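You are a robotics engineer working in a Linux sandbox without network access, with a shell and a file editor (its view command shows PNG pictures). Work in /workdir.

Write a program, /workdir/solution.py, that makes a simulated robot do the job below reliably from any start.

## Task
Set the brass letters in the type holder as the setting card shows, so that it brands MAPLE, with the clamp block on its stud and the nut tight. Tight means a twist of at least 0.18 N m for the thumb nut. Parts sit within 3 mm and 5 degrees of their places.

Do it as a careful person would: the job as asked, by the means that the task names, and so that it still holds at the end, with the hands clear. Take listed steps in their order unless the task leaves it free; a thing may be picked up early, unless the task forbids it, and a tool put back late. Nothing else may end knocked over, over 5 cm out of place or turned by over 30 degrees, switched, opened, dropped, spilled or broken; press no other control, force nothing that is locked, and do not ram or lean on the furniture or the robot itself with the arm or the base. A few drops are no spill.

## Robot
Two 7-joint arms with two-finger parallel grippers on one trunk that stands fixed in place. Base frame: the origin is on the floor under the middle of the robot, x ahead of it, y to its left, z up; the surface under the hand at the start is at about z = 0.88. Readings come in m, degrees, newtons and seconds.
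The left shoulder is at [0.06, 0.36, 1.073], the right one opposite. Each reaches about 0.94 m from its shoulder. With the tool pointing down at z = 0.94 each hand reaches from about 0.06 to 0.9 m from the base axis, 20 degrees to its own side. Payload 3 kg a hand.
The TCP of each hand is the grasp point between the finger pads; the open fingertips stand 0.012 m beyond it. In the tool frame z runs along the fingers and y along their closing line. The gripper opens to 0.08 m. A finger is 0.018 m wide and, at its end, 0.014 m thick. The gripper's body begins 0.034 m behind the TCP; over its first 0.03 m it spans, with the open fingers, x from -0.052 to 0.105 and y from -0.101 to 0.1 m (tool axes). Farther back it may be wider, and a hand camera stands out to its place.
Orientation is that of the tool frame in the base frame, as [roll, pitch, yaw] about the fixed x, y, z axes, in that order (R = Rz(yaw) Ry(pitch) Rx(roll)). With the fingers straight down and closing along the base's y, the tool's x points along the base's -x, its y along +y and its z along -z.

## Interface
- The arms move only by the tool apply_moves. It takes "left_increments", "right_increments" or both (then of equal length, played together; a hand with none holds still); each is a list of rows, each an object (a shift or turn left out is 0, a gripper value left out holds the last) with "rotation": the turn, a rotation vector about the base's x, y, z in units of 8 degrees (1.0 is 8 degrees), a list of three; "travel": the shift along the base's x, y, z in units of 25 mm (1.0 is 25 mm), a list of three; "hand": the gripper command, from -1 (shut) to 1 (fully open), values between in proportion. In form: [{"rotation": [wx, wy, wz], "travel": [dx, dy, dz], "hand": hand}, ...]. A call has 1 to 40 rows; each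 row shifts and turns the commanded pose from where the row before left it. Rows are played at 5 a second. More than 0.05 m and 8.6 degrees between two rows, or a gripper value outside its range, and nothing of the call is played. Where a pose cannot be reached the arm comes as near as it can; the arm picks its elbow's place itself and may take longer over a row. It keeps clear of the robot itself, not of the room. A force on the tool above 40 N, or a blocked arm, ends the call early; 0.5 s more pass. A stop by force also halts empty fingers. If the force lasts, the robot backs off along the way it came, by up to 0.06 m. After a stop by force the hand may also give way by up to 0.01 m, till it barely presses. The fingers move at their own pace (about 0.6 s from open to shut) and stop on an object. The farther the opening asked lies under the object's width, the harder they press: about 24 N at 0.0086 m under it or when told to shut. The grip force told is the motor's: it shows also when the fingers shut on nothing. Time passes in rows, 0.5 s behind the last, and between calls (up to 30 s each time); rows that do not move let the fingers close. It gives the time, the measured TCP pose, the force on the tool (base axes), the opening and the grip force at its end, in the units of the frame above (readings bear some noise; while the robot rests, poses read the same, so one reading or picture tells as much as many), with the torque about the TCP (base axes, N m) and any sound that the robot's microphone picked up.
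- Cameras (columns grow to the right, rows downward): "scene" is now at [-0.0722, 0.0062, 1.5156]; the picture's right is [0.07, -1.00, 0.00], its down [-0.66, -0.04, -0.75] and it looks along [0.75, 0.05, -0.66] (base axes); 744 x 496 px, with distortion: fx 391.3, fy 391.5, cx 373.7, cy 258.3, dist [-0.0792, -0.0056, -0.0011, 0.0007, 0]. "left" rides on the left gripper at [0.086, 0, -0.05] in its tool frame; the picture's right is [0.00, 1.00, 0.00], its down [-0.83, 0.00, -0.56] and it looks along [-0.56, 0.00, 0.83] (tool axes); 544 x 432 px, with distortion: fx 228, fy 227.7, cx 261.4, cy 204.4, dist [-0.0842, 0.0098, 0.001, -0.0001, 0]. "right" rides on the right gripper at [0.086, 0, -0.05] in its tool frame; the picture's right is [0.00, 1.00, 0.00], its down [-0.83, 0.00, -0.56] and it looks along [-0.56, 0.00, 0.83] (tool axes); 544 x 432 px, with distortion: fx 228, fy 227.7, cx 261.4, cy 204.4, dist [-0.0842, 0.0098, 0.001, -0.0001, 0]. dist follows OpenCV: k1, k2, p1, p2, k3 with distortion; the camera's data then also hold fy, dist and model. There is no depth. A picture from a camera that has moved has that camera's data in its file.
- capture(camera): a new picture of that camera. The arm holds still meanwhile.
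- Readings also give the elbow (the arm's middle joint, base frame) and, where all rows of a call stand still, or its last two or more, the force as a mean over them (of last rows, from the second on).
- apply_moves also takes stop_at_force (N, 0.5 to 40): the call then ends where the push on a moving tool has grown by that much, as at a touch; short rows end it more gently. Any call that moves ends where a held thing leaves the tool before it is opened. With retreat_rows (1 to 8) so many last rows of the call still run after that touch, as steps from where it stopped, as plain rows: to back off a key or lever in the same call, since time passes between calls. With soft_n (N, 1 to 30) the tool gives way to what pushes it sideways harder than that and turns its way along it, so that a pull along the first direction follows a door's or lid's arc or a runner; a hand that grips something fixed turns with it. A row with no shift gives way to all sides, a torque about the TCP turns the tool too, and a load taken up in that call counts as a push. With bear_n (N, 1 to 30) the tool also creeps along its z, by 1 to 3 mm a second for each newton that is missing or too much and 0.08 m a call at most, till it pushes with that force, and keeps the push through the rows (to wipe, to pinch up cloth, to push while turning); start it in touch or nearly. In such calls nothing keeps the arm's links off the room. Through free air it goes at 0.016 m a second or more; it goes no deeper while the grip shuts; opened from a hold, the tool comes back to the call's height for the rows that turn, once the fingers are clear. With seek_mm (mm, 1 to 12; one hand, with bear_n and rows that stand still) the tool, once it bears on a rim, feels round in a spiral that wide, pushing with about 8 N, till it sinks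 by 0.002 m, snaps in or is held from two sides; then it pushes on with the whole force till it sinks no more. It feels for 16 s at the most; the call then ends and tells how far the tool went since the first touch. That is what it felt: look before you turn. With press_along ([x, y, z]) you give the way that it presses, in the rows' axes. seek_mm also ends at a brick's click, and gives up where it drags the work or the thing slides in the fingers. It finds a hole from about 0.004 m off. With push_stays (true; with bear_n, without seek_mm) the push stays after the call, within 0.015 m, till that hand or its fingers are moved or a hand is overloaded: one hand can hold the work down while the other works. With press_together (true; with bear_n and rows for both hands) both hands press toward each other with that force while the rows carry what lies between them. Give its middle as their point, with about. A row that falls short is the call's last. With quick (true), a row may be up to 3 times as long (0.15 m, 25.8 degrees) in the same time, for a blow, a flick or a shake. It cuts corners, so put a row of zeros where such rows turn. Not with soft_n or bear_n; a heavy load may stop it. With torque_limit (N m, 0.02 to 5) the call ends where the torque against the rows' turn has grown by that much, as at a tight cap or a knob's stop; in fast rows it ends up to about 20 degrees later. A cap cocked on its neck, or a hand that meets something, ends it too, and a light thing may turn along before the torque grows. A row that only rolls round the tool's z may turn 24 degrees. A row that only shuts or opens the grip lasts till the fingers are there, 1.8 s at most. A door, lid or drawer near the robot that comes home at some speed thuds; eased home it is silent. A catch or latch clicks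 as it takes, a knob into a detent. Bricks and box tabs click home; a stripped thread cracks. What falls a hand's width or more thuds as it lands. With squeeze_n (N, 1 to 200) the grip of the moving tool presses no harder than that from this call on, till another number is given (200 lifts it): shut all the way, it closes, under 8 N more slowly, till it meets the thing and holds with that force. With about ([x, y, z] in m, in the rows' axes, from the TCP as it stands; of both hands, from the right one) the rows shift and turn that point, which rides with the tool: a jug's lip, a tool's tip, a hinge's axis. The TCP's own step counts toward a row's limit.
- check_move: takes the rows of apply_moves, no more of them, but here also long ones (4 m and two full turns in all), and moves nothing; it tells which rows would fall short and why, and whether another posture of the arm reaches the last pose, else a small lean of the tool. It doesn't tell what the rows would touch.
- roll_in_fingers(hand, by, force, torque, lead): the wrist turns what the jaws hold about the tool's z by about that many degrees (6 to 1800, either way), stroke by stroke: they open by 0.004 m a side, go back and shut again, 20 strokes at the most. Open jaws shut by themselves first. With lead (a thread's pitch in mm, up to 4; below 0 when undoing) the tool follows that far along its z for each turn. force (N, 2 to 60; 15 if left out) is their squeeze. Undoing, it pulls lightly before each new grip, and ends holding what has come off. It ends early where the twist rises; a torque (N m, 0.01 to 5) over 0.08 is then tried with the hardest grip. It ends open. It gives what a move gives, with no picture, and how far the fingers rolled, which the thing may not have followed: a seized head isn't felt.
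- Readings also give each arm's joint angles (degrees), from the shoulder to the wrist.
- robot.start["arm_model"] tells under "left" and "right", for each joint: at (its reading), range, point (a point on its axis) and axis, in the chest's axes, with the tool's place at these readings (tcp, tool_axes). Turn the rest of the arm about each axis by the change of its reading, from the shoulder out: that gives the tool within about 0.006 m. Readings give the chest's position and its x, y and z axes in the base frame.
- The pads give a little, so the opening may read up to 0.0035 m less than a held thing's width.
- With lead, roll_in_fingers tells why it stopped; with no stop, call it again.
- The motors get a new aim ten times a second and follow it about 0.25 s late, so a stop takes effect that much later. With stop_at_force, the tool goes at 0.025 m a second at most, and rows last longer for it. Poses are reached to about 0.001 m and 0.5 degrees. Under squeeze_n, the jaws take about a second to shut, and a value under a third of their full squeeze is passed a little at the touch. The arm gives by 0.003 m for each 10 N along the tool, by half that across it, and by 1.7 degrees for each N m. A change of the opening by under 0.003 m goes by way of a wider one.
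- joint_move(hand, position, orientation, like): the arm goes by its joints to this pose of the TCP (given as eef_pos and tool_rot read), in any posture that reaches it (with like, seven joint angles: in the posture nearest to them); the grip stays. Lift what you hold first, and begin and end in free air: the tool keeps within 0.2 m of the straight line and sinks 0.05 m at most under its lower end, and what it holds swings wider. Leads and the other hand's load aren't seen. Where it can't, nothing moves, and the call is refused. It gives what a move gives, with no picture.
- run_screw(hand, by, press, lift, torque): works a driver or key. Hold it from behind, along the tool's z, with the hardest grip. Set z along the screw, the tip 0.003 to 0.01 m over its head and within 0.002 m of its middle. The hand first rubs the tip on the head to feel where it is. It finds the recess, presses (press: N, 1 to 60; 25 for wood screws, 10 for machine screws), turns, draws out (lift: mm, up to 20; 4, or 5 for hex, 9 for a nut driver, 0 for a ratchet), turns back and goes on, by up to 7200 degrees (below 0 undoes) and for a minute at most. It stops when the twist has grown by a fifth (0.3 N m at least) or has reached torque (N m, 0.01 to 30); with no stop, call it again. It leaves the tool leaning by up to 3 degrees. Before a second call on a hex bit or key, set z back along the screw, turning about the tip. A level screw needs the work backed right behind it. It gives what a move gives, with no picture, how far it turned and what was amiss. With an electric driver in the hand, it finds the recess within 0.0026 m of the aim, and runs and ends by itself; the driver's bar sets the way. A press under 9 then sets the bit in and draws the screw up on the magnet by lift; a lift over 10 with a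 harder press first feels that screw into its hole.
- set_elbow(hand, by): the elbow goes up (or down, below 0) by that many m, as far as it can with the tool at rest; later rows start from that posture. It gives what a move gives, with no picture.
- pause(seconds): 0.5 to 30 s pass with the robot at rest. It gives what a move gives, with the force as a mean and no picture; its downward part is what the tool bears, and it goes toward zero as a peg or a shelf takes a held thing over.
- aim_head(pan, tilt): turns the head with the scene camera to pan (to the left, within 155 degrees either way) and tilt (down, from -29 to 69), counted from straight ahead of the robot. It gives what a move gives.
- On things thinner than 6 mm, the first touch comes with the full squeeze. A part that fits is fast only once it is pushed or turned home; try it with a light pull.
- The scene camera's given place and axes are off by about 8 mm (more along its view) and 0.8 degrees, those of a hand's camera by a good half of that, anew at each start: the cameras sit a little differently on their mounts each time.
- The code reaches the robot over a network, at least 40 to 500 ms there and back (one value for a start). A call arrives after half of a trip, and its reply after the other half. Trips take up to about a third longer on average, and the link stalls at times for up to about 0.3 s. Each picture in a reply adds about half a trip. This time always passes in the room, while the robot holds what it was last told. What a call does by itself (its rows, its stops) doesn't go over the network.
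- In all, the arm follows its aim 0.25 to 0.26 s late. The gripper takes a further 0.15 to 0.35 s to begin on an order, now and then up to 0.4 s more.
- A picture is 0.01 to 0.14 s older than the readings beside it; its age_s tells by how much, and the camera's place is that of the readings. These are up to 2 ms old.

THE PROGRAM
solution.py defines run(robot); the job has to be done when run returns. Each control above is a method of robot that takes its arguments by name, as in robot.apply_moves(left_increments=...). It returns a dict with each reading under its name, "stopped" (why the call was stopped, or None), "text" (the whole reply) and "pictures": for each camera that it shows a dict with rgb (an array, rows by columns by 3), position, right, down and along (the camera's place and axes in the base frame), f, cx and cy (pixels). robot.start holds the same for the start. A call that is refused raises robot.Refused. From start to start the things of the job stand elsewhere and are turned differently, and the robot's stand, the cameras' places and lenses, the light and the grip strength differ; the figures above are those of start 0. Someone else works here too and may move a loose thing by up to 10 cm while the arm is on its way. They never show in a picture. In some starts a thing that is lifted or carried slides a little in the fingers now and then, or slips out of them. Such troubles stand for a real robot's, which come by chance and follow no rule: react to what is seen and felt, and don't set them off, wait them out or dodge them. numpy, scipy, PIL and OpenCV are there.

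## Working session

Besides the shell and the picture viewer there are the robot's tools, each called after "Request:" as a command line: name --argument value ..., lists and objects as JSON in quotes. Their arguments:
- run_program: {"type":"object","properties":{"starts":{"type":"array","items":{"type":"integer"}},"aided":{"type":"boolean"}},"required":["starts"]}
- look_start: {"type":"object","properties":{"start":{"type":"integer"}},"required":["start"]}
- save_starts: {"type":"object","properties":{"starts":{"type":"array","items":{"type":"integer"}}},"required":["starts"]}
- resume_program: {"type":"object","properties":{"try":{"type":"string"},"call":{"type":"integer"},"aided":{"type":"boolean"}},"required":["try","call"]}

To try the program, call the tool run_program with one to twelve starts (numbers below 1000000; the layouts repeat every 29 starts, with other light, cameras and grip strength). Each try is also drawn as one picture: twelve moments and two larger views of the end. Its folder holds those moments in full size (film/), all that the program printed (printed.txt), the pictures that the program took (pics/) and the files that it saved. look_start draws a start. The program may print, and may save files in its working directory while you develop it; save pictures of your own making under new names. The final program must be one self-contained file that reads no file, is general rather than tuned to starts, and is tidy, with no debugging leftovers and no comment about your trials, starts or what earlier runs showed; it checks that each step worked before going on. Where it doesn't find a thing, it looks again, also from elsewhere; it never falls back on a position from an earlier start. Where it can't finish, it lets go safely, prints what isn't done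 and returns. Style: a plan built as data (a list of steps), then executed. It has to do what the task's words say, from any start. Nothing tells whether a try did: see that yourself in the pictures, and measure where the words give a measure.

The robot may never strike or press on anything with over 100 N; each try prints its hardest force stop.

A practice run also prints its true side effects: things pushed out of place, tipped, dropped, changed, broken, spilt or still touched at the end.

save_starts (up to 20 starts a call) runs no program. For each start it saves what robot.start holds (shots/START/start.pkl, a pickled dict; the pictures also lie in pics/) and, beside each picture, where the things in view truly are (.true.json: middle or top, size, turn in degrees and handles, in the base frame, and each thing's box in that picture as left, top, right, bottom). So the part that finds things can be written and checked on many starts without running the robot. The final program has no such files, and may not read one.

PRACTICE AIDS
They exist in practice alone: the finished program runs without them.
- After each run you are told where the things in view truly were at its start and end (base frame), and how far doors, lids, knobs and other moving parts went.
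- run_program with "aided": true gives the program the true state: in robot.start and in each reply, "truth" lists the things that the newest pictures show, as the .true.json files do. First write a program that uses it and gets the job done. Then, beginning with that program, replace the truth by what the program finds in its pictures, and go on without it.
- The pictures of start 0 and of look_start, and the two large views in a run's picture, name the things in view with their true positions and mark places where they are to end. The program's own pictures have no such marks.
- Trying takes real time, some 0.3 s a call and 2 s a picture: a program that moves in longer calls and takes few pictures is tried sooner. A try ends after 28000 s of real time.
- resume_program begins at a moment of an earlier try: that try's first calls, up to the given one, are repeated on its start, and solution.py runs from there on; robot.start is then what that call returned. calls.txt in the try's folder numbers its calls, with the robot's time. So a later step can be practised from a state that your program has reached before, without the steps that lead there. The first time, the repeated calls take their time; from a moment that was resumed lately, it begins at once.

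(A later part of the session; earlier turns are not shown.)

```bash
cd /workdir; cat src/b_view.py src/c_find.py
```

```text
# ---------------------------------------------------------------- pictures

def ramp(values, low, high):
    return np.clip((values - low) / (high - low), 0, 1).astype(np.float32)


def read(image, pixels):
    """An image's values at a table of pixels; NaN outside it."""
    return cv2.remap(image, np.float32(pixels), None, cv2.INTER_LINEAR, borderValue=np.nan)


class View:
    """A picture with its camera.  `hidden` are convex parts of the robot that stand in it."""

    def __init__(self, picture, hidden=()):
        self.rgb = np.asarray(picture["rgb"], np.uint8)
        self.origin = np.array(picture["position"], float)
        axes = np.array([picture["right"], picture["down"], picture["along"]], float).T
        self.axes = Rotation.from_matrix(axes).as_matrix()
        self.focal = np.array([picture["f"], picture.get("fy", picture["f"])], float)
        self.centre = np.array([picture["cx"], picture["cy"]], float)
        self.dist = np.array(picture.get("dist", np.zeros(5)), float)
        self.hand = self.mask(hidden, 5)

    def correct(self, error):
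        self.origin = self.origin + self.axes @ error[:3]
        self.axes = self.axes @ Rotation.from_rotvec(error[3:]).as_matrix()

    def project(self, points):
        """The pixels of points; far outside the picture for those that the lens does not cover."""
        local = (np.asarray(points, float) - self.origin) @ self.axes
        depth = np.maximum(local[..., 2], np.hypot(local[..., 0], local[..., 1]) / 4)
        x, y = local[..., 0] / depth, local[..., 1] / depth
        k1, k2, p1, p2, k3 = self.dist
        r = np.minimum(x * x + y * y, 3.)
        gain = 1 + r * (k1 + r * (k2 + r * k3))
        bent = np.stack([x * gain + 2 * p1 * x * y + p2 * (r + 2 * x * x),
                         y * gain + 2 * p2 * x * y + p1 * (r + 2 * y * y)], -1)
        return bent * self.focal + self.centre

    def rays(self, pixels):
        """The directions of pixels, in the camera's own axes."""
        bent = (np.asarray(pixels, float) - self.centre) / self.focal
        flat = cv2.undistortPointsIter(bent.reshape(-1, 1, 2), np.eye(3), self.dist, None, None,
                                       (3, 40, 1e-9)).reshape(-1, 2)
        return np.c_[flat, np.ones(len(flat))]

    def sample(self, image, points):
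        return read(image, self.project(points))

    def through(self, point, z):
        """Where the line of sight through a point meets the level z."""
        line = point - self.origin
        return self.origin + line * (z - self.origin[2]) / line[2]

    def sight(self, point):
        """The camera's distance from a point, counted larger where it looks at it aslant."""
        line = self.origin - point
        return float(line @ line / max(line[2], 1e-3))

    def outline(self, solid):
        """The outline of a convex solid in the picture, its edges bent by the lens."""
        flat = (solid - self.origin) @ self.axes
        flat = flat[:, :2] / np.maximum(flat[:, 2:], 1e-3)
        ring = solid[cv2.convexHull(flat.astype(np.float32), returnPoints=False)[:, 0]]
        shares = np.arange(8)[:, None] / 8
        edges = ring[:, None] + (np.roll(ring, -1, 0) - ring)[:, None] * shares
        return self.project(edges.reshape(-1, 3))

    def mask(self, solids, grow=0):
        """The pixels that the solids cover."""
        image = np.zeros(self.rgb.shape[:2], np.uint8)
        for solid in solids:
            cv2.fillPoly(image, [np.int32(self.outline(solid) * 16)], 1, shift=4)
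        return cv2.dilate(image, disc(grow)) > 0

    @cached_property
    def cues(self):
        """How much each pixel looks like each material, taking the bench top as white."""
        logs = np.log(cv2.GaussianBlur(self.rgb.astype(np.float32), (0, 0), .6) + 8)
        top = logs[:int(.6 * len(logs)):3, ::3].reshape(-1, 3)
        pale = top[(abs(top[:, 1] - top[:, 2] - .12) < .2) & (top[:, 0] > top[:, 2] - .05)]
        pale = pale if len(pale) > 100 else top
        red, green, blue = np.moveaxis(
            logs - np.median(pale[pale[:, 1] >= np.median(pale[:, 1])], 0), -1, 0)
        yellow, cold = green - blue, blue - red
        dim, brass = ramp(green, -.35, -.65), ramp(yellow, .06, .26)
        grey = ramp(cold, .04, .16) * ramp(cold, .6, .45)
        light, rich = np.exp((red + green) / 2), ramp(yellow, .2, .4)
        cues = dict(light=light, brass=brass, rich=rich, ink=ramp(light, .45, .3) * (1 - rich),
                    iron=grey * dim, steel=grey * (1 - dim), blue=ramp(cold, .4, .7),
                    dull=ramp(green, -.15, -.4) * ramp(yellow, .35, .15) * ramp(cold, .6, .45),
                    wood=dim * (1 - brass) * ramp(red - green, .03, .08),
                    bare=ramp(abs(yellow), .15, .09) * ramp(abs(cold), .2, .12))
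        return {name: np.where(self.hand, np.nan, cue).astype(np.float32) for name, cue in cues.items()}

    def slopes(self, blur):
        """How the brightness and the hue change along the rows and down the columns, per pixel."""
        logs = np.log(self.rgb.astype(np.float32) + 8)
        both = cv2.GaussianBlur(np.dstack([logs[..., :2].mean(2), logs[..., 1] - logs[..., 2]]), (0, 0), blur)
        return np.where(self.hand[..., None], np.float32(np.nan), np.dstack(np.gradient(both, axis=(1, 0))))

    def cue(self, name, without=()):
        """A cue, blanked (NaN) where the hand or the given solids stand in the picture."""
        return np.where(self.mask(without, 2), np.float32(np.nan), self.cues[name])

    def shows(self, thing):
        return bool(np.isfinite(self.sample(self.cues["light"], thing.solids()[0][None])).all())


@lru_cache(None)
def disc(radius):
    return cv2.getStructuringElement(cv2.MORPH_ELLIPSE, (2 * radius + 1, 2 * radius + 1))


def lattice(centre, yaw, half_x, half_y, step):
    """Level points around a centre: columns run along the yaw, rows across it."""
    x = np.arange(-round(half_x / step), round(half_x / step) + 1) * step
    y = np.arange(-round(half_y / step), round(half_y / step) + 1) * step
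    return centre + x[None, :, None] * heading(yaw) + y[:, None, None] * heading(yaw + 90)


# ---------------------------------------------------------------- finding things in pictures

CUE = dict(holder="brass", board="wood", card="brass", vice="blue", scale="steel", clamp="steel",
           nut="iron", block="brass", **dict.fromkeys(WIDTH, "brass"))
LETTER_SURE, PART_SURE, BLOCK_SURE, STRAY_SURE = .75, .45, .58, .7     # least scores of a fit that is believed
CARD_FRAME = np.array([(x, y, z) for x in (-.07, .07) for y, z in ((-.037, .011), (-.014, .034))])


def coloured(thing):
    """The corners of that convex part of a thing which has the colour of its cue."""
    body = thing.body()
    if thing.name in ("clamp", "nut"):
        body = body[body[:, 2] > 0]
    special = dict(holder=corners(CHANNEL), card=CARD_FRAME, vice=body * [1, 1, .55])
    return special.get(thing.name, body)


def contrast(thing, views, images, reach):
    """The step of the cue across a thing's outline, at points all round it; NaN where hidden."""
    solid, steps = thing.to_base(coloured(thing)), []
    for view, image in zip(views, images):
        ring = view.outline(solid)
        ring = np.vstack([ring, ring[:1]])
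        way = np.r_[0, np.cumsum(np.hypot(*np.diff(ring, axis=0).T))]
        even = np.linspace(0, way[-1], 120 if thing.size[0] < .1 else 360, endpoint=False)
        ring = np.c_[np.interp(even, way, ring[:, 0]), np.interp(even, way, ring[:, 1])]
        along = np.roll(ring, -1, 0) - np.roll(ring, 1, 0)
        outward = along[:, ::-1] * [1, -1] / (np.hypot(*along.T)[:, None] + 1e-9)
        offsets = np.array([-1, -.6, -.25, .25, .6, 1]) * reach
        values = read(image, ring[:, None] + outward[:, None] * offsets[:, None])
        steps.append(values[:, :3].mean(1) - values[:, 3:].mean(1))
    return np.concatenate(steps)


def climb(score, steps):
    """The changes, of about the size of the steps, that make a score greatest."""
    count = len(steps)
    best = minimize(lambda x: -score(x * steps), np.zeros(count), method="Nelder-Mead", options=dict(
        initial_simplex=np.vstack([np.zeros(count), np.eye(count)]) - 1 / (count + 1),
        xatol=.02, fatol=1e-3, maxfev=90 * count))
    return best.x * steps


def fit_outline(thing, views, without=(), reaches=(6, 2), vary=Thing.shifted, steps=None):
    """Move a thing till its outline lies on the edges of its colour, from coarse to fine."""
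    images = [view.cue(CUE[thing.name], without) for view in views]
    steps = np.array(steps or (.0006, .0006, .07 / thing.size[0]))
    for reach in reaches:
        def score(change):
            return np.nansum(contrast(vary(thing, *change), views, images, reach)) / 120
        thing = vary(thing, *climb(lambda c: score(c) - 2e-4 * np.sum((c / steps) ** 2), steps * reach))
    seen = contrast(thing, views, images, 3)
    return replace(thing, score=float(np.nansum(seen) / max(np.isfinite(seen).sum(), .35 * len(seen))),
                   sight=min(view.sight(thing.middle) for view in views))


def mosaic(views, images, points):
    """The mean of the images at points, over the views that show them; NaN where none does."""
    values = np.array([view.sample(image, points) for view, image in zip(views, images)])
    count = np.isfinite(values).sum(0)
    return np.where(count, np.nansum(values, 0) / np.maximum(count, 1), np.nan).astype(np.float32)


def patches(name, views, centre, radius, count, without=()):
    """Rough poses at which the pictures hold a patch of that thing's colour, size and shape."""
    part = coloured(Thing(name, np.zeros(3), 0))
    middle, extent = (part.min(0) + part.max(0)) / 2, np.ptp(part, axis=0)[:2]
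    step = .004 if extent[0] > .1 else .002
    inner = tuple(int(e / step) | 1 for e in extent)
    outer = tuple(n + 6 for n in inner)
    share = np.prod(inner) / np.prod(outer)
    images = [view.cue(CUE[name], without) for view in views]
    found = []
    for yaw in [0] if name == "nut" else range(0, 180, 5 if extent[0] > .1 else 15):
        points = lattice(np.r_[centre[:2], TABLE + middle[2]], yaw, radius, radius, step)
        level = np.nan_to_num(mosaic(views, images, points), nan=.15)
        level = cv2.morphologyEx(level, cv2.MORPH_CLOSE, disc(4 if name == "card" else 2))
        inside = cv2.blur(level, inner)
        score = inside - (cv2.blur(level, outer) - share * inside) / (1 - share)
        peaks = (score == cv2.dilate(score, disc(5))) & (score > .25)
        found += [Thing(name, np.r_[point[:2], TABLE], yaw, score=float(value))
                  for point, value in zip(points[peaks], score[peaks]) if span(point, centre) < radius]
    best = []
    for thing in sorted(found, key=lambda t: -t.score):
        if len(best) < count and all(span(thing.foot, b.foot) > extent[0] / 2 for b in best):
            best.append(thing)
    return best


def facing(thing):
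    """A thing that looks the same both ways round, turned so that its y leads away from the robot."""
    return thing if thing.axes[:, 1] @ thing.foot > 0 else replace(thing, yaw=wrap(thing.yaw + 180))


def darkness(thing, views, rows):
    """How dark grey the pictures show the darkest of some rows of points of a thing."""
    values = mosaic(views, [view.cues["iron"] for view in views], thing.to_base(rows))
    return float(np.nan_to_num(values).mean(1).max())


def find_holder(views, centre, radius):
    """The brass channel with the dark base along its sides, or None."""
    ledges = [[(x, y, BASE) for x in np.linspace(-.07, .07, 15)] for y in (-.028, .028)]
    fits = [fit_outline(facing(rough), views) for rough in patches("holder", views, centre, radius, 6)]
    fits = [replace(fit, score=min(fit.score, darkness(fit, views, ledges))) for fit in fits]
    return max((fit for fit in fits if fit.score > .4), key=lambda t: t.score, default=None)


def stud_ahead(holder, views):
    """The holder turned so that its x points to the end of the channel where the stud stands."""
    def stud(h):
        head = lattice(h.to_base([STUD, 0, STUD_TOP - .003]), h.yaw, .002, .002, .001)
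        return 1 - np.nan_to_num(mosaic(views, [v.cues["brass"] for v in views], head), nan=1).mean()
    return max((holder, replace(holder, yaw=wrap(holder.yaw + 180))), key=stud)


def find_fixture(name, views, holder):
    """The board, the card, the vice or the scale near the holder, or None."""
    printed_nut = [[(x, -.0255, .0225) for x in np.linspace(.041, .053, 5)]]
    fits = []
    for rough in patches(name, views, holder.foot, .42, 6 if name == "card" else 2, holder.solids()):
        rough = rough if np.cos(np.radians(rough.yaw - holder.yaw)) > 0 else rough.shifted(0, 0, 180)
        rough = rough.shifted(0, -coloured(rough)[:, 1].mean())
        fit = fit_outline(rough, views, holder.solids(), (12, 6, 3))
        if fit.score > .25 and (name != "card" or darkness(fit, views, printed_nut) > .3):
            fits.append(fit)
    return max(fits, key=lambda t: t.score, default=None)


@lru_cache(None)
def glyph(letter, step):
    """A letter's face as the pictures show it: 1 on the brass, 0 on the strokes."""
    fine = 1e-4
    half = np.array([round((size / 2 - .001) / step) for size in (WIDTH[letter], DEPTH)])
    scale = round(step / fine)
    image = np.full((2 * half[::-1] + 1) * scale, 255, np.uint8)
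    for stroke in STROKES[letter]:
        line = np.array(stroke) * [WIDTH[letter] / 2 - .0035, .0075] / fine + (half + .5) * scale - .5
        cv2.polylines(image, [np.int32(np.round(line))], False, 0, 27)
    image = cv2.GaussianBlur(np.float32(image) / 255, (0, 0), 5)
    return cv2.resize(image, tuple(2 * half + 1), interpolation=cv2.INTER_AREA)


def face_points(letter, step=.0005):
    rows, columns = glyph(letter.name, step).shape
    return letter.to_base(lattice(up(BODY + RELIEF / 2), 0, columns // 2 * step, rows // 2 * step, step))


def likeness(letter, view):
    """How well the picture shows this letter's face at its pose, from -1 to 1."""
    seen, model = view.sample(view.cues["light"], face_points(letter)), glyph(letter.name, .0005)
    shown = np.isfinite(seen)
    if shown.mean() < .7:
        return 0.
    seen, model = seen[shown] - seen[shown].mean(), model[shown] - model[shown].mean()
    return float(seen @ model / (np.linalg.norm(seen) * np.linalg.norm(model) + 1e-9))


def fit_face(letter, view, vary=Thing.shifted, steps=(.001, .001, 4)):
    letter = vary(letter, *climb(lambda c: likeness(vary(letter, *c), view), np.array(steps)))
    brass = view.sample(view.cues["brass"], face_points(letter))[glyph(letter.name, .0005) > .9]
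    score = likeness(letter, view) * min(1., 2 * float(np.nan_to_num(brass, nan=.5).mean()))
    return replace(letter, score=score, sight=view.sight(letter.middle))


def read_faces(view, foot, radius, names=tuple(WIDTH)):
    """The standing letters that fit best within a radius of this foot."""
    step, tries = .0008, {}
    for yaw in range(0, 360, 10):
        points = lattice(foot + up(BODY + RELIEF / 2), yaw, radius + .011, radius + .011, step)
        seen = np.nan_to_num(view.sample(view.cues["light"], points), nan=.8)
        for name in names:
            model = glyph(name, step)
            _, score, _, (column, row) = cv2.minMaxLoc(cv2.matchTemplate(seen, model, cv2.TM_CCOEFF_NORMED))
            if name not in tries or score > tries[name].score:
                at = points[row + model.shape[0] // 2, column + model.shape[1] // 2]
                tries[name] = Thing(name, np.r_[at[:2], foot[2]], wrap(yaw), score=score)
    best = sorted(tries.values(), key=lambda t: -t.score)[:3]
    return [fit_face(letter, view) for letter in best if letter.score > max(.6, best[0].score - .12)]


def stands_out(letter, view, brass):
    """Whether the brass ends where this letter's body ends, as far as that is to be seen."""
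    steps = contrast(letter, [view], [brass], 3)
    return np.nansum(steps) >= .3 * np.isfinite(steps).sum()


def resized(block, dx, dy, dyaw, *growth):
    size = np.array(block.size) + np.r_[growth, np.zeros(3 - len(growth))]
    return replace(block.shifted(dx, dy, dyaw), size=tuple(np.clip(size, .014, .028)))


def fit_block(foot, views, without):
    """The brass box of about a letter's size that fits the pictures best near this foot."""
    rough = [fit_outline(Thing("block", foot, yaw, (.022, .021, .020)), views, without, (5,))
             for yaw in (0, 30, 60)]
    steps = (.0006, .0006, 3, .001, .001) + (.001,) * (len(views) > 1)
    return fit_outline(max(rough, key=lambda t: t.score), views, without, (4, 2), resized, steps)


def engraving(block, views):
    """The share of black strokes on the side at a block's x; None where no view shows that side."""
    x, y, z = block.size
    side = block.to_base([[(x / 2 + .001, across, high) for across in np.linspace(.003 - y / 2, y / 2 - .003, 15)]
                          for high in np.linspace(.003, z - .003, 15)])

    def frontal(view):
        line = view.origin - block.middle
        return line @ block.axes[:, 0] / np.linalg.norm(line)

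    view = max(views, key=frontal)
    ink = view.sample(view.cues["ink"], side)
    return float(ink.mean()) if frontal(view) > .33 and np.isfinite(ink).all() else None


def turned_to_face(block, views):
    """The block with its x pointing to the side to be turned up, where the views tell which: the side
    that bears its face or, if it stands on its face, a narrow one."""
    x, y, z = block.size
    ways = [replace(block, yaw=wrap(block.yaw + 90 * k), size=(y, x, z) if k % 2 else (x, y, z), face=True)
            for k in range(4)]
    ways = [(engraving(way, views), way) for way in ways if way.size[0] > max(x, y) - .0035]
    seen = [(share, way) for share, way in ways if share is not None and share > .18]
    unseen = [way for share, way in ways if share is None]
    if seen or len(unseen) == 1 and z < BODY - .001:
        way = max(seen, key=lambda pair: pair[0])[1] if seen else unseen[0]
        return replace(way, size=(BODY, *way.size[1:]))
    return max((way for _, way in ways), key=lambda way: way.size[0]) if z > BODY - .001 else block


def brass_spots(view, without):
    """The middles of the letter-sized brass patches in a view, the richest in colour first."""
    points = lattice(np.r_[view.origin[:2], TABLE + .018], 0, .3, .3, .002)
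    brass, rich = (cv2.GaussianBlur(np.nan_to_num(view.sample(view.cue(name, without), points)), (0, 0), 3.5)
                   for name in ("brass", "rich"))
    level = brass + .3 * rich
    peaks = np.argwhere((level == cv2.dilate(level, disc(4))) & (brass > .4) & (rich > .08))
    return [points[r, c] for r, c in sorted(peaks, key=lambda peak: -rich[tuple(peak)])]


def hole_depth(part, view):
    """How much darker than its rim the hole of the clamp block or the nut is, from 0 to 1."""
    hole = np.array([CLAMP_HOLE if part.name == "clamp" else 0, 0, part.size[2]])
    ring = np.array([heading(angle) for angle in range(0, 360, 20)])
    rings = part.to_base(hole + ring * np.array([.0012, .0024, .0044, .006])[:, None, None])
    light = np.nan_to_num(view.sample(view.cues["light"], rings), nan=1)
    return float(1 - light[:2].mean() / light[2:].mean())


def fit_part(part, view, without=()):
    """The clamp block or the nut fitted to the picture; the score counts its outline and its hole."""
    part = fit_outline(part, [view], without, (5, 2))
    if part.name == "nut":
        part = part.shifted(*climb(lambda c: hole_depth(part.shifted(*c), view), np.array([.002, .002])))
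    else:
        part = max((part, part.shifted(0, 0, 180)), key=lambda t: hole_depth(t, view))
    return replace(part, yaw=wrap(part.yaw), score=min(part.score, 2 * hole_depth(part, view)))


def refit(thing, view, without=()):
    """A letter, the clamp block or the nut fitted anew near its pose; None if it is not there."""
    if thing.name in WIDTH:
        fit = fit_face(thing, view)
        if fit.score < LETTER_SURE:
            fit = max([fit] + read_faces(view, thing.foot, .012, [thing.name]), key=lambda t: t.score)
        return fit if fit.score > LETTER_SURE else None
    fit = fit_part(thing, view, without)
    return fit if fit.score > .6 * PART_SURE else None


@lru_cache(None)
def wireframe(name):
    """Points on a part's edges, from its middle; the edges' directions; and the normals of the faces at them."""
    half, axes = np.array(SIZE[name]) / 2, np.eye(3)
    if name == "nut":
        rings = ((.0125, half[2], 1, 1), (.0125, COLLAR[1] - half[2], -1, 1), (COLLAR[0], -half[2], -1, 0),
                 (.0028, half[2], 1, 0), (.0028, -half[2], -1, 0))
        rows = [(heading(angle) * radius + up(z), heading(angle + 90), heading(angle) * rim, up(side))
                for radius, z, side, rim in rings for angle in range(0, 360, 20 if radius > .005 else 60)]
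    else:
        rows = [((a * share + b * m + c * n) * half, a, b * m, c * n)
                for a, b, c in (np.roll(axes, k, 0) for k in range(3))
                for m, n, share in product((-1, 1), (-1, 1), (-.8, -.3, .3, .8))]
    return np.array(rows).transpose(1, 0, 2)


def tint(name, view):
    """Where a picture has the colours of a part, seen from any side."""
    cues = ("brass", "ink") if name in WIDTH else ("steel", "dull") if name == "clamp" else ("iron", "ink")
    return sum(view.cues[cue] for cue in cues).clip(0, 1)


def edge_match(name, middles, turns, views, slopes, relief):
    """For many poses of a part, how well the pictures show its edges and its colour, from 0 to 1."""
    offsets, along, *normals = wireframe(name)[:, None] @ turns.as_matrix().transpose(0, 2, 1)
    points = middles[:, None] + offsets
    bare = relief.top(points, .002) < points[..., 2] + .002
    logs, counts = [], []
    for view, slope in zip(views, slopes):
        lines, pixels = view.origin - points, view.project(points)
        way = view.project(points + .001 * along) - pixels
        way /= np.linalg.norm(way, axis=-1, keepdims=True) + 1e-9
        right, down = np.split(read(slope, pixels), 2, -1)
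        across, lengthwise = (np.linalg.norm(right * x + down * y, axis=-1)
                              for x, y in ((way[..., 1:], -way[..., :1]), (way[..., :1], way[..., 1:])))
        shown = bare & np.isfinite(across) & (np.maximum(*((lines * normal).sum(-1) for normal in normals)) > 0)
        inner = middles[:, None] + .6 * offsets[:, ::3] + up(.002)
        colour = np.nan_to_num(view.sample(tint(name, view), inner), nan=.8).mean(1)
        counts.append(shown.sum(1) + 1e-3)
        logs.append(np.log(np.where(shown, np.clip(across - lengthwise, 0, 1), 0).sum(1) / counts[-1] * colour + .05))
    return np.exp(np.average(logs, 0, counts)) * np.minimum(1, np.sum(counts, 0) / (18 * len(views)))


def find_tumbled(name, views, centre, relief):
    """The middle, the turn and the score of the best pose of a part that lies anyhow near a point.
    Many random poses that rest on the relief are scored, and the best ones varied ever more finely."""
    random = np.random.default_rng(0)

    def resting(points, turns):
        clouds = points[:, None] + .88 * wireframe(name)[0] @ turns.as_matrix().transpose(0, 2, 1)
        return points + np.outer(relief.rise(clouds, 0) + .0012, up(1))

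    spots = lattice(centre, 0, .075, .075, .002).reshape(-1, 3)
    spots[:, 2] = relief.top(spots) + min(SIZE[name]) / 2
    shares = np.nan_to_num(mosaic(views, [tint(name, view) for view in views], spots[None])[0]) ** 4 + 1e-9
    count, batch = 48000, 4000
    leans = random.uniform(0, 90, count) * random.integers(0, 2, count)
    turns = (Rotation.from_euler("yz", np.c_[leans, random.uniform(0, 360, count)], degrees=True)
             * Rotation.create_group("O")[random.integers(0, 24, count)])
    middles = resting(random.choice(spots, count, p=shares / shares.sum()), turns)
    for blur, keep, spread in ((2.5, 400, .002), (2, 200, .0015), (1.5, 100, .001),
                               (1, 50, .0007), (1, 50, .0004), (1, 1, 0)):
        slopes = [view.slopes(blur) * blur / .06 for view in views]
        scores = np.concatenate([edge_match(name, middles[k:k + batch], turns[k:k + batch], views, slopes, relief)
                                 for k in range(0, len(middles), batch)])
        scores -= 50 * np.maximum(0, abs(middles - resting(middles, turns))[:, 2] - .002)
        best = np.repeat(np.argsort(-scores)[:keep], batch // keep)
        middles = middles[best] + random.normal(0, spread, (batch, 3))
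        turns = Rotation.from_rotvec(random.normal(0, 60 * spread, (batch, 3))) * turns[best]
    return middles[0], turns[0].as_matrix(), scores.max()


def boxed(name, middle, axes):
    """The stray for a part in any pose: the level box round it, whose y is the best line for the fingers.
    It has a face where the clamp block stands on edge or the nut's top does not look upward."""
    top = axes[:, 2]
    if name == "nut":
        yaw = bearing(top)
    else:
        yaw = bearing(axes[:, np.argmin(abs(axes[2]) - 2.5 * np.array(SIZE[name]))]) - 90
    box = Thing("stray", middle, yaw, (0, 0, 0), face=dict(nut=top[2], clamp=abs(top[2])).get(name, 1) < .4)
    points = wireframe(name)[0] if name == "nut" else Thing(name, np.zeros(3), 0).body() - up(SIZE[name][2] / 2)
    points = box.to_own(middle + points @ axes.T)
    low, high = points.min(0), points.max(0)
    return replace(box, foot=box.to_base([*(low + high)[:2] / 2, low[2]]), size=tuple(high - low))


def camera_error(views):
    """The shift and turn of a hand's camera that make its views of the bench top's grain agree."""
    sift, marks = cv2.SIFT_create(contrastThreshold=.008), []
    for view in views:
        middle = view.through(view.origin + view.axes @ [0, -.2, 1], TABLE)
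        points = lattice(middle, 0, .24, .24, .0008)
        level = view.sample(view.cues["light"], points)
        shown = cv2.erode(np.uint8(np.isfinite(level)), disc(6))
        found, looks = sift.detectAndCompute(np.uint8(np.clip(np.nan_to_num(level, nan=1) * 180, 0, 255)), shown)
        if len(found) > 10:
            at = points[0, 0] + np.array([(*mark.pt, 0) for mark in found]) * .0008
            marks.append((view, at, view.rays(view.project(at)), looks))
    pairs = []
    for (view_a, at_a, rays_a, looks_a), (view_b, at_b, rays_b, looks_b) in combinations(marks, 2):
        same = np.array([(m.queryIdx, m.trainIdx) for m, n in cv2.BFMatcher().knnMatch(looks_a, looks_b, k=2)
                         if m.distance < .7 * n.distance and span(at_a[m.queryIdx], at_b[m.trainIdx]) < .025])
        if len(same) > 5:
            pairs.append((view_a, rays_a[same[:, 0]], view_b, rays_b[same[:, 1]]))
    if len(pairs) < 4:
        raise Mishap("the hand's camera finds too little of the bench top again")

    def gaps(error):
        twist = Rotation.from_rotvec(error[3:]).as_matrix()

        def hit(view, rays):
            origin, lines = view.origin + view.axes @ error[:3], rays @ (view.axes @ twist).T
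            return origin[:2] + lines[:, :2] * (TABLE - origin[2]) / lines[:, 2:]
        return np.concatenate([(hit(*pair[:2]) - hit(*pair[2:])).ravel() for pair in pairs]) * 1000

    error = np.zeros(6)
    for scale in (2, .7, .3):
        error = least_squares(gaps, error, loss="cauchy", f_scale=scale, x_scale=1e-3).x
    if np.median(abs(gaps(error))) > 1 or np.linalg.norm(error[:3]) > .02:
        raise Mishap("the views of the hand's camera do not agree")
    return error
```

```bash
cd /workdir; cat src/d_bench.py src/e_hand.py
```

```text
# ---------------------------------------------------------------- what is known of the bench

MARGINS = (.008, .005, .003, .0015, .0005)      # grades of sideways clearance
CLOSE = .2                                      # the sight of a close look


class Relief:
    """The heights of things over the bench top, on a millimetre grid."""
    HALF = 520

    def __init__(self, centre, things):
        self.corner = centre[:2] - self.HALF * .001
        self.heights = np.zeros((2 * self.HALF, 2 * self.HALF), np.float32)
        self.grown = {0: self.heights}
        for solid in sorted(solids_of(things), key=lambda s: s[:, 2].max()):
            ring = cv2.convexHull(np.int32((solid[:, :2] - self.corner) * 16000))
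            cv2.fillConvexPoly(self.heights, ring, float(solid[:, 2].max() - TABLE), shift=4)

    def cells(self, points):
        cell = np.clip(np.rint((points[..., :2] - self.corner) * 1000).astype(int), 0, 2 * self.HALF - 1)
        return cell[..., 1], cell[..., 0]

    def top(self, points, margin=0.):
        """The highest level within a margin of each point."""
        radius = int(margin * 1000)
        if radius not in self.grown:
            self.grown[radius] = cv2.dilate(self.heights, disc(radius))
        return TABLE + self.grown[radius][self.cells(points)]

    def rise(self, points, margin):
        """How far a cloud of points (the last axis but one) has to rise to be clear."""
        return (self.top(points, margin) - points[..., 2]).max(-1)

    def clearance(self, points):
        """The widest of the margins that a cloud of points keeps; 0 where it touches something."""
        best = np.zeros(points.shape[:-2])
        for margin in MARGINS[::-1]:
            best = np.where(self.rise(points, margin) < -.0012, margin, best)
        return best


class Bench:
    """The holder, the things that are to be left alone, and the loose parts as last seen."""

    def __init__(self, holder):
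        self.holder = holder
        self.fixtures = []
        self.loose = []
        self.seated = {}            # the name of each part in the holder, and its x there
        self.bare = np.zeros((1, 1), np.float32)
        self.ground = np.zeros((1, 1, 3))

    def place(self, name, x):
        """A part as it sits in the holder at that x."""
        return Thing(name, self.holder.to_base([x, 0, RAIL if name == "nut" else FLOOR]), self.holder.yaw)

    def standing(self):
        return [self.holder] + self.fixtures + [self.place(name, x) for name, x in self.seated.items()]

    def relief(self, *but, wary=True, more=()):
        """All but some loose parts.  Wary, it takes the back of the bench to be full of other work."""
        things = self.standing() + [t for t in self.loose if all(span(t.foot, b.foot) > .008 for b in but)]
        board = next((t for t in self.fixtures if t.name == "board"), self.holder.shifted(0, .115))
        back = [Thing("back", board.to_base([0, start + .2, 0]), board.yaw, (1., .4, height))
                for start, height in ((.075, .012), (.22, .1))]
        return Relief(self.holder.foot, things + back * wary + list(more))

    def named(self, name):
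        return next((thing for thing in self.loose if thing.name == name), None)

    def forget(self, thing):
        self.loose = [t for t in self.loose if span(t.foot, thing.foot) > .008 and not t.name == thing.name != "block"]

    def at_home(self, thing, slack):
        """Whether a part is at its place in the holder."""
        x, y, _ = self.holder.to_own(thing.foot)
        return max(abs(x - HOME[thing.name]), abs(y)) < slack and abs(wrap(thing.yaw - self.holder.yaw)) < 5

    def brass(self, but=None):
        """The solids that look like brass in a picture."""
        things = [t for t in self.standing()[1:] + self.loose
                  if t is not but and (t.name == "card" or t.name in WIDTH)]
        return [self.holder.to_base(corners(CHANNEL))] + solids_of(things)

    def grey(self):
        """The solids that could pass for the clamp block or the nut."""
        return solids_of(t for t in self.standing() if t.name != "board")

    def follow_holder(self, view, ends):
        """Fit the holder anew, lengthwise too if the view shows its ends; tells whether it is there."""
        fit = fit_outline(self.holder, [view], solids_of(self.standing()[1 + len(self.fixtures):] + self.loose),
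                          vary=lambda holder, dx, dy, dyaw: holder.shifted(dx * ends, dy, dyaw))
        if fit.score > .45:
            self.holder = fit
        return fit.score > .45

    def map_fixtures(self, views):
        """Find the large things round the holder."""
        found = [find_fixture(name, views, self.holder) for name in ("board", "card", "vice", "scale")]
        self.fixtures = [thing for thing in found if thing]
        self.ground = lattice(self.holder.foot, self.holder.yaw, .4, .3, .002)
        self.bare = np.zeros(self.ground.shape[:2], np.float32)

    def feet(self, view, point, height, relief):
        """Where a thing can stand if the view shows this point of it, that high over its foot."""
        feet = []
        for level in TABLE + np.array([0, SIZE["board"][2], BASE]):
            foot = view.through(point, level + height) - up(height)
            if (abs(relief.top(lattice(foot, 0, .006, .006, .006)) - level) < .001).any():
                feet.append(foot)
        return feet

    def spot(self, view):
        """The loose parts that a view shows."""
        relief = Relief(self.holder.foot, self.standing())
        known = [self.holder.to_base(corners(CHANNEL))] + solids_of(
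            t for t in self.standing()[1:] if t.name != "board")

        def rests(thing):
            under = relief.top(lattice(thing.foot, thing.yaw, .005, .005, .005))
            return max(abs(under[1, 1] - thing.foot[2]), under.max() - thing.foot[2]) < .001

        def best(tries, least):
            return max((t for t in tries if t.score > least and rests(t)), key=lambda t: t.score, default=None)

        found, brass = [], view.cue("brass", known)
        for point in brass_spots(view, known):
            if all(span(point, thing.middle) > .015 for thing in found):
                letter = best((letter for foot in self.feet(view, point, .018, relief)
                               for letter in read_faces(view, foot, .009)
                               if stands_out(letter, view, brass)), LETTER_SURE)
                found += [letter] if letter else []
        known += solids_of(found)
        for point in brass_spots(view, known):
            if all(span(point, thing.middle) > .015 for thing in found):
                block = best((fit_block(foot, [view], known) for foot in self.feet(view, point, .012, relief)),
                             BLOCK_SURE)
                found += [block] if block and view.shows(block) else []
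        for name in ("clamp", "nut"):
            if name not in self.seated:
                height = SIZE[name][2]
                part = best((fit_part(replace(rough, foot=foot), view, self.grey())
                             for rough in patches(name, [view], view.origin, .3, 3, self.grey())
                             for foot in self.feet(view, rough.foot + up(height), height, relief)), PART_SURE)
                found += [part] if part and view.shows(part) else []
        return [thing for thing in found if thing.name not in self.seated and thing.sight < .55]

    def gone(self, thing, view):
        """Whether the view shows the place of a loose part, and nothing of its colour there."""
        top = lattice(thing.foot + up(thing.size[2]), thing.yaw, .009, .009, .0015)
        cover = [solid for t in self.standing()[1:] if t.name != "board" for solid in t.solids()]
        colour = view.sample(view.cue(CUE[thing.name], cover), top)
        return view.sight(thing.middle) < .55 and np.isfinite(colour).all() and colour.mean() < .25

    def update(self, view):
        """Take in what a view shows; a poorer sight of an unmoved part does not replace a better one."""
        def newer(new, old):
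            if (new.name == "block") != (old.name == "block"):
                return old.name == "block" or new.sight < min(CLOSE, old.sight + .02)
            return new.sight < max(old.sight, CLOSE) or span(new.foot, old.foot) > .012

        self.loose = [thing for thing in self.loose if not self.gone(thing, view)]
        for new in self.spot(view):
            rivals = [old for old in self.loose
                      if span(old.foot, new.foot) < .014 or old.name == new.name != "block"]
            if all(newer(new, old) for old in rivals):
                self.loose = [thing for thing in self.loose if thing not in rivals] + [new]
        self.bare = np.fmax(self.bare, view.sample(view.cues["bare"], self.ground))

    def inside(self, points):
        """How far points lie within the ring of the things that stand on the bench, and so from its edges."""
        footprints = np.vstack([t.to_base(t.body()) for t in [self.holder] + self.fixtures])
        ring = cv2.convexHull(np.float32(footprints[:, :2]))
        return np.array([cv2.pointPolygonTest(ring, tuple(point[:2]), True) for point in points])

    def hazard(self, points, relief):
        """How bad it is to let a part fall over each of these points; 0 over the clear bench top."""
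        under = relief.top(points, .008) - TABLE
        return np.maximum((under > .01) * (1 + 20 * under), 2 * ramp(self.inside(points), .01, -.03))

    def free_spots(self, relief):
        """Bare places among the things that stand on the bench, and the room round each."""
        free = (cv2.blur(self.bare, (3, 3)) > .4) & (relief.top(self.ground) < TABLE + .001)
        rooms = cv2.distanceTransform(np.uint8(free), cv2.DIST_L2, 5)[::6, ::6].ravel() * .002
        points = self.ground[::6, ::6].reshape(-1, 3)
        good = (rooms > .021) & (self.inside(points) > .008)
        return points[good], rooms[good]

# ---------------------------------------------------------------- the hand and the arm

HAND = [(-.023, .023, -.103, .103, -.064, -.032), (-.033, .033, -.103, .103, -.100, -.060),
        (-.055, -.020, -.023, .023, -.100, -.046), (.067, .108, -.024, .024, -.090, -.039),
        (.020, .080, -.020, .020, -.110, -.070), (-.052, .052, -.052, .052, -.200, -.100)]
LENS = np.array([.086, 0, -.05])    # the hand's camera in the tool's frame
PAD, TIP = .0035, .012              # the middle of the pads and the fingertips, along the tool's z
WIDE, SQUEEZE = .08, 40
HIGH = .2                           # over everything that stands at the front of the bench


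def finger_boxes(opening):
    return [(-half, half, *sorted((side * opening / 2, side * (opening / 2 + thick))), z0, z1)
            for side in (-1, 1) for half, thick, z0, z1 in
            ((.009, .0145, -.005, .012), (.010, .020, -.015, -.005), (.011, .027, -.034, -.015))]


def finger_solids(opening):
    """What of the hand shows in its own camera, in the tool's frame."""
    palm = (-.020, .021, -.100, .100, -.050, -.034)
    return [corners(box) for box in finger_boxes(opening) + [palm]]


def skin(box, step):
    """Points all over the faces of a box."""
    low, high = np.array(box[0::2]), np.array(box[1::2])
    grid = np.array(list(product(*(np.linspace(a, b, 2 + int((b - a) / step)) for a, b in zip(low, high)))))
    return grid[(np.isclose(grid, low) | np.isclose(grid, high)).any(1)]


@lru_cache(None)
def hand_skin(opening, fingers=True):
    return np.vstack([skin(box, .012) for box in HAND] + [skin(box, .005) for box in finger_boxes(opening) * fingers])


@dataclass
class Pose:
    """A pose of the tool with a level closing line.  At yaw 0 the fingers close along the base's y
    and the camera is on the robot's side; a tilt about the closing line lifts the camera."""
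    point: np.ndarray
    yaw: float
    tilt: float = 0.

    @property
    def axes(self):
        (c, s, _), (ct, st, _) = heading(self.yaw), heading(self.tilt)
        return np.array([[-c * ct, -s, -c * st], [-s * ct, c, -s * st], [st, 0, -ct]])

    def to_base(self, points):
        return points @ self.axes.T + self.point

    def to_own(self, points):
        return (points - self.point) @ self.axes

    def moved(self, shift):
        return replace(self, point=self.point + shift)

    def at_least(self, z):
        return self.moved(up(max(0., z - self.point[2])))

    def toward(self, other, share):
        return Pose(*(a + (b - a) * share for a, b in
                      ((self.point, other.point), (self.yaw, other.yaw), (self.tilt, other.tilt))))

    def carried(self, start, end):
        """This pose as it goes along with a thing that moves from one place to another."""
        return Pose(end.to_base(start.to_own(self.point)), self.yaw + wrap(end.yaw - start.yaw), self.tilt)


def viewpoint(point, yaw, ahead, height, tilt):
    """The pose that puts the hand's camera so high over the bench and that far short of a point,
    or farther where the tilt makes it look ahead."""
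    ahead -= height * np.tan(np.radians(tilt))
    pose = Pose(np.r_[point[:2], TABLE + height] - ahead * heading(yaw), yaw, tilt)
    return pose.moved(-pose.axes @ LENS)


def between(start, end, step, angle):
    """Even steps from one pose to another, the last pose included."""
    count = max(1, np.linalg.norm(end.point - start.point) / step,
                np.hypot(end.yaw - start.yaw, end.tilt - start.tilt) / angle)
    return [start.toward(end, share) for share in np.linspace(0, 1, int(np.ceil(count)) + 1)[1:]]


class Arm:
    """One arm.  `pose` is where its next move counts from, `origin` where its last one began, and `load`
    the grasp of what it holds."""

    def __init__(self, robot, side):
        self.robot, self.side, self.sign = robot, side, 1 if side == "left" else -1
        self.reply = robot.start
        self.shoulder = np.add(robot.start["chest position"], robot.start["arm_model"][side]["point"][1])
        view = View(robot.start["pictures"][side])
        self.lever = (view.origin - self.reading("eef_pos")) @ view.axes
        self.camera_error, self.other = np.zeros(6), None
        self.opening, self.load, self.parked = WIDE, None, False
        self.take_measured()
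        self.origin = self.pose.point

    def reading(self, name):
        return np.array(self.reply[f"{self.side}_{name}"], float)

    @property
    def width(self):
        return float(self.reading("gripper_width"))

    def measured(self):
        point = self.reading("eef_pos")
        axes = Rotation.from_euler("xyz", self.reading("tool_rot"), degrees=True).as_matrix()
        wound = bearing(point - self.shoulder) + self.sign * self.reading("joint angles")[6]
        yaw = wound + wrap(bearing(axes[:, 1]) - 90 - wound)
        return Pose(point, yaw, np.degrees(np.arctan2(axes[2, 0], -axes[2, 2]))), axes

    def take_measured(self):
        """After a stop the robot counts on from where it is."""
        self.pose, self.axes = self.measured()

    # What the arm can reach.

    def wound(self, pose):
        """The same pose, with its yaw counted within the turn that the wrist allows."""
        middle = bearing(pose.point - self.shoulder) - self.sign * 45
        return replace(pose, yaw=middle + wrap(pose.yaw - middle))

    def wrist(self, pose):
        along = pose.axes[:, 2]
        inward = np.cross(heading(bearing(pose.point - self.shoulder) + 90), along)
        return pose.point - .207 * along + .088 * inward / np.linalg.norm(inward)

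    def strain(self, pose):
        """0 for an easy pose, 1 at the edge of the arm's reach or of the wrist's turn."""
        distance = np.linalg.norm(self.wrist(pose) - self.shoulder)
        winding = abs(wrap(pose.yaw - bearing(pose.point - self.shoulder) + self.sign * 45))
        return max(0., (distance - .63) / .08, (.34 - distance) / .1, (winding - 125) / 32)

    def rows(self, poses, step, angle):
        rows, last, axes = [], self.pose, self.axes
        for goal in poses:
            for pose in between(last, goal, step, angle):
                turn = Rotation.from_matrix(pose.axes @ axes.T).as_rotvec(degrees=True)
                rows.append(dict(travel=((pose.point - last.point) / .025).tolist(), rotation=(turn / 8).tolist()))
                last, axes = pose, pose.axes
        return rows

    def reaches(self, poses):
        self.other.park()
        try:
            reply = self.robot.check_move(**{self.side + "_increments": self.rows(poses, .2, 45)})
        except self.robot.Refused:
            return False
        return "fall short" not in reply["text"]

    # Moves.

    def play(self, rows, **options):
        """Play rows; tells why the robot stopped, if it did."""
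        for first in range(0, len(rows), 40):
            self.reply = self.robot.apply_moves(**{self.side + "_increments": rows[first:first + 40]}, **options)
            if self.reply["stopped"] or "out of reach" in self.reply["text"]:
                self.take_measured()
                return self.reply["stopped"] or "a pose was out of reach"
        return None

    def attempt(self, poses, step, opening=None, **options):
        rows = self.rows(poses, step, 7.5) + [{}, {}]
        if opening is not None:
            self.opening, rows[0]["hand"] = opening, opening / WIDE * 2 - 1
        self.parked, self.origin = False, self.pose.point
        stopped = self.play(rows, **options)
        if not stopped:
            error = self.reading("eef_pos") - poses[-1].point
            self.pose = poses[-1].moved(error / 2)          # about half of such an error stays from move to move
            self.axes = self.pose.axes
            if np.linalg.norm(error) > .012:
                self.take_measured()
                stopped = "it did not get where it was sent"
        if self.load and not self.load.fits(self.width):
            raise Mishap(f"the {self.load.thing.name} has left the fingers")
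        return stopped

    def go(self, *poses, step=.03, opening=None):
        stopped = self.attempt(poses, step, opening)
        if stopped:
            raise Mishap(f"the {self.side} arm stopped: {stopped}")

    def feel(self, pose, force, step=.002):
        """Move slowly to a pose or to the first touch; tells how far from the pose that came."""
        touched = self.attempt([pose], step, stop_at_force=force)
        return float(np.linalg.norm(self.reading("eef_pos") - pose.point)) if touched else 0.

    def press(self, force, radius):
        """Press down; with a radius, feel round that far for the opening that the held part belongs in."""
        self.play([{}] * 8, bear_n=force, **dict(seek_mm=radius) if radius else {})
        self.take_measured()

    def roll(self, angle, torque):
        """Screw down the nut between the fingers, which end open; tells whether the twist was reached."""
        self.load = None
        self.reply = self.robot.roll_in_fingers(hand=self.side, by=angle, force=SQUEEZE, torque=torque, lead=PITCH)
        self.take_measured()
        self.opening, stopped = self.width, self.reply["stopped"]
        if stopped and "torque asked for" not in stopped:
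            raise Mishap(f"the turning stopped: {stopped}")
        return bool(stopped)

    def centre(self, point):
        """Take out what the joints' friction leaves of a sideways error."""
        for _ in range(3):
            error = (point - self.reading("eef_pos")) * [1, 1, 0]
            if np.linalg.norm(error) < .0004:
                break
            self.go(self.pose.moved(.8 * error))

    def lift(self, height, step=.01):
        self.go(self.pose.moved(up(height)), step=step)

    def set_fingers(self, opening):
        self.opening = opening
        self.play([dict(hand=opening / WIDE * 2 - 1), {}, {}], squeeze_n=SQUEEZE)

    def shape(self, load=None, opening=None):
        """Points all over the hand and what it holds, in the tool's frame."""
        load = load or self.load
        if load:
            return np.vstack([hand_skin(round(load.width, 3)), load.skin()])
        return hand_skin(round(max(self.opening, opening or 0), 3))

    def route(self, goal, aside, relief, shape, step):
        """The way to a pose that swings so far aside and goes no higher than the things on it call for."""
        line = goal.point - self.pose.point
        bends = [self.pose.moved(.15 * line + aside), goal.moved(aside - .15 * line)] * bool(aside.any())
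        keys = [self.pose, *bends, goal]
        poses = [self.pose] + [pose for a, b in zip(keys, keys[1:]) for pose in between(a, b, .45 * step, 3.6)]
        needed = np.array([pose.point[2] + max(0., relief.rise(pose.to_base(shape), .008) + .01) for pose in poses])
        if self.parked:
            needed = np.maximum(needed, [TABLE + min(HIGH, span(pose.point, goal.point)) for pose in poses])
        apart = abs(np.arange(len(poses)) - np.arange(len(poses))[:, None])
        heights = (needed - .45 * step * np.maximum(apart - 2, 0)).max(1)
        poses = [pose.at_least(z) for pose, z in zip(poses, heights)]
        return poses[:-1:2] + [poses[-1], goal]

    def travel(self, goal, bench, opening=None):
        """Go to a pose by an easy way; a part is carried over the clear bench top rather than over things."""
        self.other.park()
        relief, shape, step = bench.relief(), self.shape(opening=opening), .02 if self.load else .03

        def cost(poses):
            points = np.array([pose.point for pose in [self.pose] + poses])
            weights = 1 + 3 * bench.hazard(points[1:], relief) * bool(self.load)
            strain = max(map(self.strain, poses))
            return np.linalg.norm(np.diff(points, axis=0), axis=1) @ weights + max(0., strain - .8)

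        asides = [np.zeros(3)] + [size * heading(angle) for size in (.06, .13) for angle in range(0, 360, 45)]
        routes = [self.route(goal, asides[0], relief, shape, step)]
        if self.load or max(map(self.strain, routes[0])) > .8:
            routes += [self.route(goal, aside, relief, shape, step) for aside in asides[1:]]
        routes.sort(key=cost)
        first, *rest = next((poses for poses in routes[:5] if self.reaches(poses[:-2:len(poses) // 12 + 1] + poses[-2:])),
                            routes[0])
        if first.point[2] > self.pose.point[2] + .001:
            self.go(first, step=.015)
        self.go(*rest, step=step * 1.3, opening=opening)

    def park(self):
        if not self.parked:
            rest = Pose(np.array([.30, self.sign * .58, TABLE + .29]), 0.)
            self.go(self.pose.at_least(TABLE + HIGH), rest)
            self.parked = True

    def snap(self, show_load=False):
        """A picture from the hand, with the camera's place put right."""
        picture = self.robot.capture(camera=self.side)["pictures"][self.side]
        pose, _ = self.measured()
        hidden = finger_solids(self.width) + ([self.load.skin()] if self.load and not show_load else [])
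        view = View(picture, [pose.to_base(solid) for solid in hidden])
        view.origin = pose.point + view.axes @ self.lever
        view.correct(self.camera_error)
        return view
```

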